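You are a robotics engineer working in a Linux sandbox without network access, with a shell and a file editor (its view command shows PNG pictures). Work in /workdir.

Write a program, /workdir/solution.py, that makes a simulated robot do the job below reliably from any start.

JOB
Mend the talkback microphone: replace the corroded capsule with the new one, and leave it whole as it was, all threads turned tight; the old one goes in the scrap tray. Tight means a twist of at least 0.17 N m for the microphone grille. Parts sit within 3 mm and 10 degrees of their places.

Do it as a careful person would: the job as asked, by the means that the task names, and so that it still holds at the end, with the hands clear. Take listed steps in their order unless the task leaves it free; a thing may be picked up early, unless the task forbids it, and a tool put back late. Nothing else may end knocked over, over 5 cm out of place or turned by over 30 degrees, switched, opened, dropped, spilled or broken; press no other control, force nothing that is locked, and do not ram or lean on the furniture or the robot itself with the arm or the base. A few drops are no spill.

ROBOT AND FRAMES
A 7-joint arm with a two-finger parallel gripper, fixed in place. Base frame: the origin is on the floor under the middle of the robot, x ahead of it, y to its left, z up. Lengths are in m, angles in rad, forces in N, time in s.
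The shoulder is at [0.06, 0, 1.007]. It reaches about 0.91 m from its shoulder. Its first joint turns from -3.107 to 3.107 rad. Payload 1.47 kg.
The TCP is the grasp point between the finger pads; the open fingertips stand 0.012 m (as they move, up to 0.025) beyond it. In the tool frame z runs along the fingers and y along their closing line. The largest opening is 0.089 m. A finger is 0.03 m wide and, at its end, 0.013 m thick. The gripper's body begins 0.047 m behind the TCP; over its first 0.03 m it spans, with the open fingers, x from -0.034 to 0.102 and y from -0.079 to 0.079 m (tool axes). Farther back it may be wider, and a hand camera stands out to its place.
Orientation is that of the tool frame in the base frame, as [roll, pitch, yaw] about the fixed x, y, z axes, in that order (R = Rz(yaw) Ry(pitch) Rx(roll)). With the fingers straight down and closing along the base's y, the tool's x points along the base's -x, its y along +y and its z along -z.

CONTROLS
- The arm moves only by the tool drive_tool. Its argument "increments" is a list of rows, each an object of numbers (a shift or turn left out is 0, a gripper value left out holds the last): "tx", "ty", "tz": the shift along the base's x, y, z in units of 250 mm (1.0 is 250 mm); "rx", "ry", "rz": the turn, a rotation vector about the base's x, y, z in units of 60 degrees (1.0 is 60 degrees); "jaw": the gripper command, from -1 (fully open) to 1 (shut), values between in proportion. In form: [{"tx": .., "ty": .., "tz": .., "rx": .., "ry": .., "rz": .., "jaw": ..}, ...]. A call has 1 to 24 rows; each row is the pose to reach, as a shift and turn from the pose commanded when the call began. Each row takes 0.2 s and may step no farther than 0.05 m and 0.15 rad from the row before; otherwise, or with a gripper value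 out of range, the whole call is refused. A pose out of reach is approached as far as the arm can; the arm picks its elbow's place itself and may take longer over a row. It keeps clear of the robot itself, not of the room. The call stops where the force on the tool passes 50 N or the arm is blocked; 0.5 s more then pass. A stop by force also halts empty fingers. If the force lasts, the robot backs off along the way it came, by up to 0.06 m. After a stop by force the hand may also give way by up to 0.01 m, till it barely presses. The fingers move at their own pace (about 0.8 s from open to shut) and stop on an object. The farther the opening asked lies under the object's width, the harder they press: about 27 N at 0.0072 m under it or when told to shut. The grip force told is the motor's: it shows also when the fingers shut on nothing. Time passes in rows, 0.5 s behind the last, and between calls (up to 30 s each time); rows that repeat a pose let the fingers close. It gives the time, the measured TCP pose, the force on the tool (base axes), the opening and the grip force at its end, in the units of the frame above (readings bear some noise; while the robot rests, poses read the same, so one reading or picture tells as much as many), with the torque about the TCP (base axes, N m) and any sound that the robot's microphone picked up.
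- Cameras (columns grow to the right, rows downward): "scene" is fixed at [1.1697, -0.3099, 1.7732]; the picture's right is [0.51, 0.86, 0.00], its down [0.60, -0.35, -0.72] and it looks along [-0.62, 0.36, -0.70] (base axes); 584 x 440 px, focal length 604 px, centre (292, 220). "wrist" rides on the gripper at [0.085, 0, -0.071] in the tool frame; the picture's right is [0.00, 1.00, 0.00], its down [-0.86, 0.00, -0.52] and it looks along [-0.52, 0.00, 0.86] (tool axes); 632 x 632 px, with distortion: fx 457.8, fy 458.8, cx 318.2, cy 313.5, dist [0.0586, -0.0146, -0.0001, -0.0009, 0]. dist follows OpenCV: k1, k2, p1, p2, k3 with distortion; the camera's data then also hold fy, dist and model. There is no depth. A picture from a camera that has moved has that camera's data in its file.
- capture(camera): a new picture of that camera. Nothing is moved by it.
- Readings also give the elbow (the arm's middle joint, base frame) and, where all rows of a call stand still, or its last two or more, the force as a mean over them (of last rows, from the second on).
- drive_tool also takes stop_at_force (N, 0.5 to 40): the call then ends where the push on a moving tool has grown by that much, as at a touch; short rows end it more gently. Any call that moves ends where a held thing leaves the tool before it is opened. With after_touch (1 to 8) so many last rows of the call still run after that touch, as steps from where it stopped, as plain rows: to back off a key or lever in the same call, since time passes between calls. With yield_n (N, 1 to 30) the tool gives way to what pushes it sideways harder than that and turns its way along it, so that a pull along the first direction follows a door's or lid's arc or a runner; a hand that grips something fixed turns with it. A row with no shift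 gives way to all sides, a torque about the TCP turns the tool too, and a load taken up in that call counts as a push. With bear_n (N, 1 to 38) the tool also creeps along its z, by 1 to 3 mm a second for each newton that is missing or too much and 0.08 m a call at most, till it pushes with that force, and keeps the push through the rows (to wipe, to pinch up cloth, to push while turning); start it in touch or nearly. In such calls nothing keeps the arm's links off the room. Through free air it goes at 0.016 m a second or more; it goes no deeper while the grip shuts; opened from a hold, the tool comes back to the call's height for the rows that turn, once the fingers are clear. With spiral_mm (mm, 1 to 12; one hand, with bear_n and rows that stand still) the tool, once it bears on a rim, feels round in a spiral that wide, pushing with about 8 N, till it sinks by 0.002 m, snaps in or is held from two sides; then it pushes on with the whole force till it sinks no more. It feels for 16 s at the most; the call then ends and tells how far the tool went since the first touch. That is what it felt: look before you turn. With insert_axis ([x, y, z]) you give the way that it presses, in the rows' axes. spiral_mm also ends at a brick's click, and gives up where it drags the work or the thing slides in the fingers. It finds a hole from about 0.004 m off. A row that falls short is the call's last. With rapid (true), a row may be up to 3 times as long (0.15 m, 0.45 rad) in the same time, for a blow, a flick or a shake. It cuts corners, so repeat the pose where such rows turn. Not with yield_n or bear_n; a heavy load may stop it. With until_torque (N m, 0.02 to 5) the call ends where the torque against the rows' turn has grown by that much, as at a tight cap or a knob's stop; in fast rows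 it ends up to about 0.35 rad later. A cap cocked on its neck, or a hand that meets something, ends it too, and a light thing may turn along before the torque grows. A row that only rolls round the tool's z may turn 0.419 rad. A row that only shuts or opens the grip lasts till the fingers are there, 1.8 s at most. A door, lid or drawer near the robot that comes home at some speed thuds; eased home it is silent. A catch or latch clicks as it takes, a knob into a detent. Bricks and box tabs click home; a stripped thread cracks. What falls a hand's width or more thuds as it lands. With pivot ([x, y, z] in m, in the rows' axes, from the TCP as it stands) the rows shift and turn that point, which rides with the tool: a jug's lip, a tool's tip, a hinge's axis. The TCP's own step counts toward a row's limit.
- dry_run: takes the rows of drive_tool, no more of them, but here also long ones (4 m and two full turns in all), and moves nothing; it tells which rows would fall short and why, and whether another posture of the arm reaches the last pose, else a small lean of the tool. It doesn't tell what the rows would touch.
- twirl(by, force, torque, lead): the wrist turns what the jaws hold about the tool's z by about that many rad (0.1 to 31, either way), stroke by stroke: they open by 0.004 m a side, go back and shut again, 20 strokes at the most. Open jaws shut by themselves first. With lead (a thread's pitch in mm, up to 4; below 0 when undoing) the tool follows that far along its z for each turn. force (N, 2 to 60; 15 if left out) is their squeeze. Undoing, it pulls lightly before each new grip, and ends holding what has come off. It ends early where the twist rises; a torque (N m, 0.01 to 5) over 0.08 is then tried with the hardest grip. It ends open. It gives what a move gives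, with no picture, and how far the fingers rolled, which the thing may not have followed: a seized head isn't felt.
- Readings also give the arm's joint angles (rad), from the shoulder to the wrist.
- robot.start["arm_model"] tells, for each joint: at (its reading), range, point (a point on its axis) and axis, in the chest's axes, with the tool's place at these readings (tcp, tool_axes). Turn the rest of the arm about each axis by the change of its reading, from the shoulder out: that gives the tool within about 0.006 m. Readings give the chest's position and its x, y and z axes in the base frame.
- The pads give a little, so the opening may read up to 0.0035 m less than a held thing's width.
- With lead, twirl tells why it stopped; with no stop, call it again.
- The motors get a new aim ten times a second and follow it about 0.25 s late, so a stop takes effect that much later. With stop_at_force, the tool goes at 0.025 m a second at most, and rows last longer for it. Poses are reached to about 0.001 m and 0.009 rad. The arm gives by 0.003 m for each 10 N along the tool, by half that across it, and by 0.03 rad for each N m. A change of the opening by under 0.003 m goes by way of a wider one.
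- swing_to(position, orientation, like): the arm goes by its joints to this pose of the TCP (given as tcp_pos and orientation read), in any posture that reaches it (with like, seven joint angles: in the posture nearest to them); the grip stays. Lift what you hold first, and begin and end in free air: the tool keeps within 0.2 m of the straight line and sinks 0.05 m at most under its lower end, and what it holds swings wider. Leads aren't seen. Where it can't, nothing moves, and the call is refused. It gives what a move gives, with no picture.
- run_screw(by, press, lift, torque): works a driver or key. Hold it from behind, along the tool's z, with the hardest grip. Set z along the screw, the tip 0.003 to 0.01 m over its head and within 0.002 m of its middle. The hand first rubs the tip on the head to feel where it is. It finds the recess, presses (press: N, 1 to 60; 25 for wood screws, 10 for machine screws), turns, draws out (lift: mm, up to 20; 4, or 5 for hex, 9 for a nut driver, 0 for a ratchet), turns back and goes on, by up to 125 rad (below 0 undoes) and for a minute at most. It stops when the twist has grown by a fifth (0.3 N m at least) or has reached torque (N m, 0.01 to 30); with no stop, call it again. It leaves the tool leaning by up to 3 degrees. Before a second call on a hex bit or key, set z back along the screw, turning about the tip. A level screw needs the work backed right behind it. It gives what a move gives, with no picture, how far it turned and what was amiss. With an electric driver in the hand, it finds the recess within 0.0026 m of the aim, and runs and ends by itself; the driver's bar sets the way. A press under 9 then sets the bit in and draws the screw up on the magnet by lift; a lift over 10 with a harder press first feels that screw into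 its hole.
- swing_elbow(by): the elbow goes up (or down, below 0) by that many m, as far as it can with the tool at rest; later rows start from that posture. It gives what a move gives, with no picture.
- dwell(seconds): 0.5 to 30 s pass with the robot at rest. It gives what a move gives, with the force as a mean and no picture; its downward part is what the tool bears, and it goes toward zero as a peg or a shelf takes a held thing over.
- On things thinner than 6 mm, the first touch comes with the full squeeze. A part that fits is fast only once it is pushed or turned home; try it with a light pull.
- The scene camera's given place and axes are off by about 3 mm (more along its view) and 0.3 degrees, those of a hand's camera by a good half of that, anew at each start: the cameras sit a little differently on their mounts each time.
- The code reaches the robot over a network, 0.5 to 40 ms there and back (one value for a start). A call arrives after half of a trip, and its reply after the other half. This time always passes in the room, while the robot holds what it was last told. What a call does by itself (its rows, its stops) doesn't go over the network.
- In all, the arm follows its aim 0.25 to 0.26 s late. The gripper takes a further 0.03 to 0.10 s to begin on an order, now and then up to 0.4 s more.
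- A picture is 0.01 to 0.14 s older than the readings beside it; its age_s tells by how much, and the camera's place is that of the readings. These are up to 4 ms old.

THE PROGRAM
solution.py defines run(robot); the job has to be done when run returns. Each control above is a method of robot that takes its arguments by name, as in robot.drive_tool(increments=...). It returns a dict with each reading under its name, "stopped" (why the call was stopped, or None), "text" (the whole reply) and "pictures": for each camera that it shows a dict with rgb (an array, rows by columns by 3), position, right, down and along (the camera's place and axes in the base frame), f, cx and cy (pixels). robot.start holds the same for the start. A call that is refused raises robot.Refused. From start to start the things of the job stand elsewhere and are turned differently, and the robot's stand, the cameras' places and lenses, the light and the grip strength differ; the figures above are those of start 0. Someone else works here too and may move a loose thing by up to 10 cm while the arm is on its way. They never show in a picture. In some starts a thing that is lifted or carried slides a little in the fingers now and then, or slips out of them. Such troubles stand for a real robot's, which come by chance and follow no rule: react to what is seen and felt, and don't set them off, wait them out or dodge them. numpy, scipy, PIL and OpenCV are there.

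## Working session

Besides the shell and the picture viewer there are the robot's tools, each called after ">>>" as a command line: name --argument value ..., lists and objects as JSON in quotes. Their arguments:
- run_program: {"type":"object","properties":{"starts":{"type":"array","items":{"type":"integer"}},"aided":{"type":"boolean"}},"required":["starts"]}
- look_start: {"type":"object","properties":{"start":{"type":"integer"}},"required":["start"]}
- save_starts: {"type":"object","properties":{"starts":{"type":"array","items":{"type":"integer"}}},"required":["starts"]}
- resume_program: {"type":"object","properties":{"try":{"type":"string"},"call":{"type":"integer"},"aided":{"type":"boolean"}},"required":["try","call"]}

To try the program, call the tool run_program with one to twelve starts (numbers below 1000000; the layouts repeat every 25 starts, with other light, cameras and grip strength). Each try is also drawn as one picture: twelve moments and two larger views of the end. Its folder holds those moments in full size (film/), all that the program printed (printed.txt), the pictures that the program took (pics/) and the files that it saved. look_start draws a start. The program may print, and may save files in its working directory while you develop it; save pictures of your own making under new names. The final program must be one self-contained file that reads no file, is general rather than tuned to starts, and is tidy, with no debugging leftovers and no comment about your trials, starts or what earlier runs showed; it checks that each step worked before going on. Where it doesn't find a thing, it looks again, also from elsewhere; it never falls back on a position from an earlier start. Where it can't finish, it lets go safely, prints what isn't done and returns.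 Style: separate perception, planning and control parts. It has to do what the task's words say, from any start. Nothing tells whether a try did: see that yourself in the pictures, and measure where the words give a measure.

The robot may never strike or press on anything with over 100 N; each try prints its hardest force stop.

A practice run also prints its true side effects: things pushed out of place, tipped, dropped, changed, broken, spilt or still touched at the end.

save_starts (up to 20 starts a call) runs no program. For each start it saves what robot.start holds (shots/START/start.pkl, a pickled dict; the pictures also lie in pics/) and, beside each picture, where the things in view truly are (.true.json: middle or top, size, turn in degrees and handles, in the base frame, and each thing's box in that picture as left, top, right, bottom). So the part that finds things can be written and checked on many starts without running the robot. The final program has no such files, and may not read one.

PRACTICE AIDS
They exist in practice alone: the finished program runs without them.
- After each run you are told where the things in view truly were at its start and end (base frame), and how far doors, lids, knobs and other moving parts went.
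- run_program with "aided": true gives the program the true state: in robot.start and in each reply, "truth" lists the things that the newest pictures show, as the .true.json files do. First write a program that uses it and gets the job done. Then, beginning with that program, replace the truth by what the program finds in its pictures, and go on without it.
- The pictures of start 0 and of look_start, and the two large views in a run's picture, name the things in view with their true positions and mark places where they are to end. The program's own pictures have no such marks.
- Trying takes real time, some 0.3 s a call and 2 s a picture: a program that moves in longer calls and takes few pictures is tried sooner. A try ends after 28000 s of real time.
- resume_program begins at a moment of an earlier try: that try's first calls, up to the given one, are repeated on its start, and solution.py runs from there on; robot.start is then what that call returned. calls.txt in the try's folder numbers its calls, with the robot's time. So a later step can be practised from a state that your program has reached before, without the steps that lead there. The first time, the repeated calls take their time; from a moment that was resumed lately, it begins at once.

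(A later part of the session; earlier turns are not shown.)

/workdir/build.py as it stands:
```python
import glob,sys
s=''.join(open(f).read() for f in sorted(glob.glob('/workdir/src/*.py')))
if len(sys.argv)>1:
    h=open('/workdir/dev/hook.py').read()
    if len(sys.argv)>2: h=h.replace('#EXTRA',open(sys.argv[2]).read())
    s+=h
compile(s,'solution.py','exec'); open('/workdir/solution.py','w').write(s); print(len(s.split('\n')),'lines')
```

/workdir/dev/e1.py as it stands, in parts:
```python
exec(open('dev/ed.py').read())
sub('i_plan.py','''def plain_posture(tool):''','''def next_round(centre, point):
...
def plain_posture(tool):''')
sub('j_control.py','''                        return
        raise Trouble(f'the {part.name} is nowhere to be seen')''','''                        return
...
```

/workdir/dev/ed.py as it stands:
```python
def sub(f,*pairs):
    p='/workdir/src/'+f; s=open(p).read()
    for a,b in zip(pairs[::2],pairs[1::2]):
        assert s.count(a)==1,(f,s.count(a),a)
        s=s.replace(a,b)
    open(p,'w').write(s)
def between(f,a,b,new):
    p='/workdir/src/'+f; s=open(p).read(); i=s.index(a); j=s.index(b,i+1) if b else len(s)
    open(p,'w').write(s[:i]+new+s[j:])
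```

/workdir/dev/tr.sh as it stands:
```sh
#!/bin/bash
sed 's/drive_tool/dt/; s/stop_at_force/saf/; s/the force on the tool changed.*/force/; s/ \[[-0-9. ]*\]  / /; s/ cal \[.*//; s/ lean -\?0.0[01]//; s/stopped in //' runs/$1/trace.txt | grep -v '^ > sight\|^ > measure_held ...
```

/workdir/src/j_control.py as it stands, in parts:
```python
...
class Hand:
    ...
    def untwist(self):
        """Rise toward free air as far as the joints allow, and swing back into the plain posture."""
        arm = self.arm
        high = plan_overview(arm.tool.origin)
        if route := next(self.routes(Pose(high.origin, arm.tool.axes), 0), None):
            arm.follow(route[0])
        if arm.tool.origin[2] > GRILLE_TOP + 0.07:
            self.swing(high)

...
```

>>> run_program --starts '[32,18,16,21,8,14,13,23]' --aided true

```text
start 32: the program ran to its end; ended at 767 s after 418 calls; force stops 0; side effects: none; picture: runs/045_start32/film.png
truly, at the start (base frame, m): talkback microphone middle [0.626, 0.175, 0.812], turned -103.0 degrees; new capsule middle [0.625, 0.313, 0.786], turned -59.0 degrees; microphone grille middle [0.626, 0.175, 0.884], turned -103.0 degrees; talk scrap top [0.556, 0.0, 0.764], turned -98.0 degrees; scrap tray middle [0.556, 0.0, 0.773], turned -98.0 degrees
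truly, at the end (base frame, m): talkback microphone middle [0.626, 0.175, 0.812], turned -103.0 degrees; new capsule middle [0.626, 0.175, 0.878], turned -103.0 degrees; microphone grille middle [0.992, 0.088, 0.785], turned 19.0 degrees; corroded capsule middle [0.557, 0.004, 0.784], turned 177.0 degrees; talk scrap top [0.556, 0.0, 0.764], turned -98.0 degrees; white capsule block middle [0.625, 0.313, 0.767], turned -79.0 degrees; scrap tray middle [0.556, 0.0, 0.773], turned -98.0 degrees; tester key middle [0.888, 0.215, 0.782], slid to -0.0 (shut 0.0, open 0.002); duster middle [0.862, 0.042, 0.76]; battery tester middle [0.9, 0.24, 0.775], turned 0.0 degrees; charger switch middle [0.878, 0.428, 0.789], turned to -12.0 degrees (shut -12.0, open 12.0); spring contact middle [0.905, 0.435, 0.793], slid to -0.0 (shut 0.0, open 0.003); spring contact middle [0.905, 0.465, 0.793], slid to -0.0 (shut 0.0, open 0.003)
truly, parts that move: tester key slides from 0 (shut) to 2 (open) mm: -0 at the start, -0 to -0 on the way, -0 at the end; charger switch turns from -12 (shut) to 12 (open) degrees: -12 at the start, -12 to -12 on the way, -12 at the end; spring contact slides from 0 (shut) to 3 (open) mm: -0 at the start, -0 to -0 on the way, -0 at the end; desk lamp switch slides from 0 (shut) to 2 (open) mm: -0 at the start, -0 to -0 on the way, -0 at the end
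FORCED DROP g 1 0.04
Trouble: the part slipped out of the fingers
Trouble: the grille is nowhere to be seen
Trouble: the grille is nowhere to be seen
Trouble: the grille is nowhere to be seen
Trouble: the grille is nowhere to be seen
Trouble: the grille is nowhere to be seen
Trouble: the grille is nowhere to be seen
Not done: the grille is not screwed on tight.
surve take_ searc searc searc searc searc searc scrap plug_ T 0.00 turned None sim 766 cpu 167 pics 66

start 18: the program ran to its end; ended at 472 s after 284 calls; force stops 0; side effects: none; picture: runs/045_start18/film.png
truly, at the start (base frame, m): talkback microphone middle [0.641, -0.324, 0.812], turned -132.0 degrees; new capsule middle [0.822, -0.289, 0.786], turned -80.0 degrees; microphone grille middle [0.641, -0.324, 0.884], turned -132.0 degrees; talk scrap top [0.522, -0.437, 0.764], turned -130.0 degrees; scrap tray middle [0.522, -0.437, 0.773], turned -130.0 degrees
truly, at the end (base frame, m): talkback microphone middle [0.642, -0.324, 0.812], turned -132.0 degrees; microphone grille middle [0.642, -0.324, 0.884], turned -130.0 degrees; corroded capsule middle [0.527, -0.433, 0.784], turned -152.0 degrees; talk scrap top [0.522, -0.438, 0.764], turned -130.0 degrees; scrap tray middle [0.522, -0.438, 0.773], turned -130.0 degrees; white capsule block middle [0.822, -0.289, 0.767], turned -100.0 degrees; tester key middle [0.886, -0.511, 0.782], slid to -0.0 (shut 0.0, open 0.002); duster middle [0.745, -0.615, 0.76]; battery tester middle [0.912, -0.502, 0.775], turned -45.0 degrees
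truly, parts that move: tester key slides from 0 (shut) to 2 (open) mm: -0 at the start, -0 to -0 on the way, -0 at the end; charger switch turns from -12 (shut) to 12 (open) degrees: -12 at the start, -12 to -12 on the way, -12 at the end; spring contact slides from 0 (shut) to 3 (open) mm: -0 at the start, -0 to -0 on the way, -0 at the end
FORCED DROP g 2 0.0
Trouble: the part slipped out of the fingers
Done; the grille is tight at 0.26 N m.
surve take_ scrap plug_ put_o searc put_o screw T 0.26 turned 18.6 sim 472 cpu 40 pics 25

start 16: the program ran to its end; ended at 708 s after 411 calls; force stops 0; side effects: none; picture: runs/045_start16/film.png
truly, at the start (base frame, m): talkback microphone middle [0.644, 0.171, 0.812], turned -79.0 degrees; new capsule middle [0.637, 0.311, 0.786], turned -81.0 degrees; microphone grille middle [0.644, 0.171, 0.884], turned -79.0 degrees; talk scrap top [0.653, 0.015, 0.764], turned -71.0 degrees
truly, at the end (base frame, m): talkback microphone middle [0.644, 0.171, 0.812], turned -79.0 degrees; microphone grille middle [0.644, 0.171, 0.884], turned -98.0 degrees; corroded capsule middle [0.658, 0.016, 0.784], turned -159.0 degrees; talk scrap top [0.654, 0.015, 0.764], turned -71.0 degrees; white capsule block middle [0.637, 0.311, 0.767], turned -101.0 degrees; scrap tray middle [0.654, 0.015, 0.773], turned -71.0 degrees; duster middle [0.962, 0.042, 0.76]
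truly, parts that move: tester key slides from 0 (shut) to 2 (open) mm: -0 at the start, -0 to -0 on the way, -0 at the end; spring contact slides from 0 (shut) to 3 (open) mm: -0 at the start, -0 to -0 on the way, -0 at the end; charger switch turns from -12 (shut) to 12 (open) degrees: -12 at the start, -12 to -12 on the way, -12 at the end
Trouble: the grille is not where it was
FORCED DROP g 2 0.0
Trouble: the part slipped out of the fingers
Trouble: the part slipped out of the fingers
Done; the grille is tight at 0.25 N m.
surve take_ scrap plug_ put_o searc put_o searc stand searc stand stand put_o screw T 0.25 turned 18.8 sim 708 cpu 87 pics 39

start 21: the program ran to its end; ended at 608 s after 349 calls; force stops 0; side effects: none; picture: runs/045_start21/film.png
truly, at the start (base frame, m): talkback microphone middle [0.566, 0.257, 0.812], turned -38.0 degrees; new capsule middle [0.644, 0.159, 0.786], turned 0.0 degrees; microphone grille middle [0.566, 0.257, 0.884], turned -38.0 degrees; talk scrap top [0.571, 0.052, 0.764], turned -50.0 degrees; scrap tray middle [0.571, 0.052, 0.773], turned -50.0 degrees
truly, at the end (base frame, m): talkback microphone middle [0.566, 0.258, 0.812], turned -38.0 degrees; microphone grille middle [0.566, 0.258, 0.884], turned -14.0 degrees; corroded capsule middle [0.574, 0.053, 0.784], turned -68.0 degrees; talk scrap top [0.571, 0.052, 0.764], turned -50.0 degrees; white capsule block middle [0.644, 0.159, 0.767], turned -20.0 degrees; tester key middle [0.759, 0.356, 0.782], slid to -0.0 (shut 0.0, open 0.002); scrap tray middle [0.571, 0.052, 0.773], turned -50.0 degrees; battery tester middle [0.75, 0.382, 0.775], turned 45.0 degrees; charger switch middle [0.601, 0.499, 0.789], turned to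 -12.0 degrees (shut -12.0, open 12.0); duster middle [0.865, 0.216, 0.76]; battery charger middle [0.601, 0.573, 0.778], turned 45.0 degrees; dead cell tub middle [0.905, 0.481, 0.795], turned 45.0 degrees
truly, parts that move: spring contact slides from 0 (shut) to 3 (open) mm: -0 at the start, -0 to -0 on the way, -0 at the end; charger switch turns from -12 (shut) to 12 (open) degrees: -12 at the start, -12 to -12 on the way, -12 at the end; tester key slides from 0 (shut) to 2 (open) mm: -0 at the start, -0 to -0 on the way, -0 at the end; desk lamp switch slides from 0 (shut) to 2 (open) mm: -0 at the start, -0 to -0 on the way, -0 at the end
FORCED DROP g 1 0.03
Trouble: the part slipped out of the fingers
Trouble: the grille is not where it was
Done; the grille is tight at 0.27 N m.
surve take_ searc scrap plug_ stand searc stand put_o screw T 0.27 turned 18.6 sim 608 cpu 69 pics 35

start 8: the program ran to its end; ended at 459 s after 294 calls; force stops 0; side effects: none; picture: runs/045_start8/film.png
truly, at the start (base frame, m): talkback microphone middle [0.611, 0.255, 0.812], turned -96.0 degrees; new capsule middle [0.585, 0.425, 0.786], turned -97.0 degrees; microphone grille middle [0.611, 0.255, 0.884], turned -96.0 degrees; talk scrap top [0.596, 0.111, 0.764], turned -87.0 degrees; scrap tray middle [0.596, 0.111, 0.773], turned -87.0 degrees
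truly, at the end (base frame, m): talkback microphone middle [0.611, 0.255, 0.812], turned -96.0 degrees; microphone grille middle [0.611, 0.255, 0.884], turned -102.0 degrees; corroded capsule middle [0.599, 0.115, 0.784], turned -102.0 degrees; talk scrap top [0.596, 0.111, 0.764], turned -87.0 degrees; scrap tray middle [0.596, 0.111, 0.773], turned -87.0 degrees; white capsule block middle [0.585, 0.425, 0.767], turned -117.0 degrees; tester key middle [0.938, 0.315, 0.782], slid to -0.0 (shut 0.0, open 0.002); duster middle [0.912, 0.142, 0.76]; battery tester middle [0.95, 0.34, 0.775], turned 0.0 degrees
truly, parts that move: tester key slides from 0 (shut) to 2 (open) mm: -0 at the start, -0 to -0 on the way, -0 at the end; charger switch turns from -12 (shut) to 12 (open) degrees: -12 at the start, -12 to -12 on the way, -12 at the end; spring contact slides from 0 (shut) to 3 (open) mm: -0 at the start, -0 to -0 on the way, -0 at the end
FORCED DROP g 2 0.02
Trouble: the part slipped out of the fingers
Done; the grille is tight at 0.25 N m.
surve take_ scrap plug_ put_o searc put_o screw T 0.25 turned 18.7 sim 459 cpu 36 pics 26

start 14: the program ran to its end; ended at 474 s after 311 calls; force stops 0; side effects: none; picture: runs/045_start14/film.png
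truly, at the start (base frame, m): talkback microphone middle [0.659, 0.255, 0.812], turned -82.0 degrees; new capsule middle [0.59, 0.418, 0.786], turned -103.0 degrees; microphone grille middle [0.659, 0.255, 0.884], turned -82.0 degrees; talk scrap top [0.596, 0.068, 0.764], turned -91.0 degrees
truly, at the end (base frame, m): talkback microphone middle [0.659, 0.255, 0.812], turned -82.0 degrees; microphone grille middle [0.659, 0.255, 0.884], turned -74.0 degrees; corroded capsule middle [0.599, 0.07, 0.784], turned -103.0 degrees; talk scrap top [0.596, 0.068, 0.764], turned -91.0 degrees; white capsule block middle [0.59, 0.418, 0.767], turned -123.0 degrees; scrap tray middle [0.596, 0.068, 0.773], turned -91.0 degrees; tester key middle [0.938, 0.315, 0.782], slid to -0.0 (shut 0.0, open 0.002); duster middle [0.912, 0.142, 0.76]; battery tester middle [0.95, 0.34, 0.775], turned 0.0 degrees; charger switch middle [0.928, 0.528, 0.789], turned to -12.0 degrees (shut -12.0, open 12.0)
truly, parts that move: tester key slides from 0 (shut) to 2 (open) mm: -0 at the start, -0 to -0 on the way, -0 at the end; charger switch turns from -12 (shut) to 12 (open) degrees: -12 at the start, -12 to -12 on the way, -12 at the end; spring contact slides from 0 (shut) to 3 (open) mm: -0 at the start, -0 to -0 on the way, -0 at the end
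FORCED DROP n 1 0.0
Trouble: the part slipped out of the fingers
Done; the grille is tight at 0.27 N m.
surve take_ scrap plug_ searc plug_ put_o screw T 0.27 turned 18.5 sim 474 cpu 31 pics 30

start 13: the program ran to its end; ended at 1016 s after 532 calls; force stops 0; side effects: none; picture: runs/045_start13/film.png
truly, at the start (base frame, m): talkback microphone middle [0.567, 0.257, 0.812], turned -78.0 degrees; new capsule middle [0.589, 0.379, 0.786], turned -66.0 degrees; microphone grille middle [0.567, 0.257, 0.884], turned -78.0 degrees; talk scrap top [0.543, 0.079, 0.764], turned -87.0 degrees; scrap tray middle [0.543, 0.079, 0.773], turned -87.0 degrees
truly, at the end (base frame, m): talkback microphone middle [0.567, 0.257, 0.812], turned -78.0 degrees; new capsule middle [0.567, 0.257, 0.878], turned -78.0 degrees; microphone grille middle [0.833, 0.402, 0.785], turned -143.0 degrees; corroded capsule middle [0.545, 0.082, 0.784], turned -38.0 degrees; talk scrap top [0.543, 0.079, 0.764], turned -87.0 degrees
truly, parts that move: tester key slides from 0 (shut) to 2 (open) mm: -0 at the start, -0 to -0 on the way, -0 at the end; charger switch turns from -12 (shut) to 12 (open) degrees: -12 at the start, -12 to -12 on the way, -12 at the end; desk lamp switch slides from 0 (shut) to 2 (open) mm: -0 at the start, -0 to -0 on the way, -0 at the end; spring contact slides from 0 (shut) to 3 (open) mm: -0 at the start, -0 to -0 on the way, -0 at the end
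FORCED DROP g 2 0.0
Trouble: the part slipped out of the fingers
Trouble: the grille is nowhere to be seen
Trouble: the grille is nowhere to be seen
Trouble: the grille is nowhere to be seen
Trouble: the grille is nowhere to be seen
Trouble: the grille is nowhere to be seen
Trouble: the grille is nowhere to be seen
Not done: the grille is not screwed on tight.
surve take_ scrap plug_ put_o searc searc searc searc searc searc T 0.00 turned None sim 1016 cpu 207 pics 79

start 23: the program ran to its end; ended at 581 s after 360 calls; force stops 0; side effects: none; picture: runs/045_start23/film.png
truly, at the start (base frame, m): talkback microphone middle [0.567, 0.166, 0.812], turned -70.0 degrees; new capsule middle [0.623, 0.301, 0.786], turned -79.0 degrees; microphone grille middle [0.567, 0.166, 0.884], turned -70.0 degrees; talk scrap top [0.59, 0.004, 0.764], turned -88.0 degrees; scrap tray middle [0.59, 0.004, 0.773], turned -88.0 degrees
truly, at the end (base frame, m): talkback microphone middle [0.567, 0.166, 0.812], turned -70.0 degrees; microphone grille middle [0.567, 0.166, 0.884], turned -52.0 degrees; corroded capsule middle [0.592, 0.006, 0.784], turned -110.0 degrees; talk scrap top [0.591, 0.004, 0.764], turned -88.0 degrees; white capsule block middle [0.623, 0.302, 0.767], turned -99.0 degrees; scrap tray middle [0.591, 0.004, 0.773], turned -88.0 degrees; tester key middle [0.888, 0.215, 0.782], slid to -0.0 (shut 0.0, open 0.002); duster middle [0.862, 0.042, 0.76]; battery tester middle [0.9, 0.24, 0.775], turned 0.0 degrees; charger switch middle [0.878, 0.428, 0.789], turned to -12.0 degrees (shut -12.0, open 12.0)
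truly, parts that move: tester key slides from 0 (shut) to 2 (open) mm: -0 at the start, -0 to -0 on the way, -0 at the end; charger switch turns from -12 (shut) to 12 (open) degrees: -12 at the start, -12 to -12 on the way, -12 at the end; spring contact slides from 0 (shut) to 3 (open) mm: -0 at the start, -0 to -0 on the way, -0 at the end
FORCED DROP g 2 0.0
Trouble: the part slipped out of the fingers
Trouble: the fingers missed the grille
Trouble: there is no clear way
Done; the grille is tight at 0.29 N m.
surve take_ scrap plug_ put_o searc stand stand stand stand put_o screw T 0.29 turned 18.6 sim 581 cpu 54 pics 30
```

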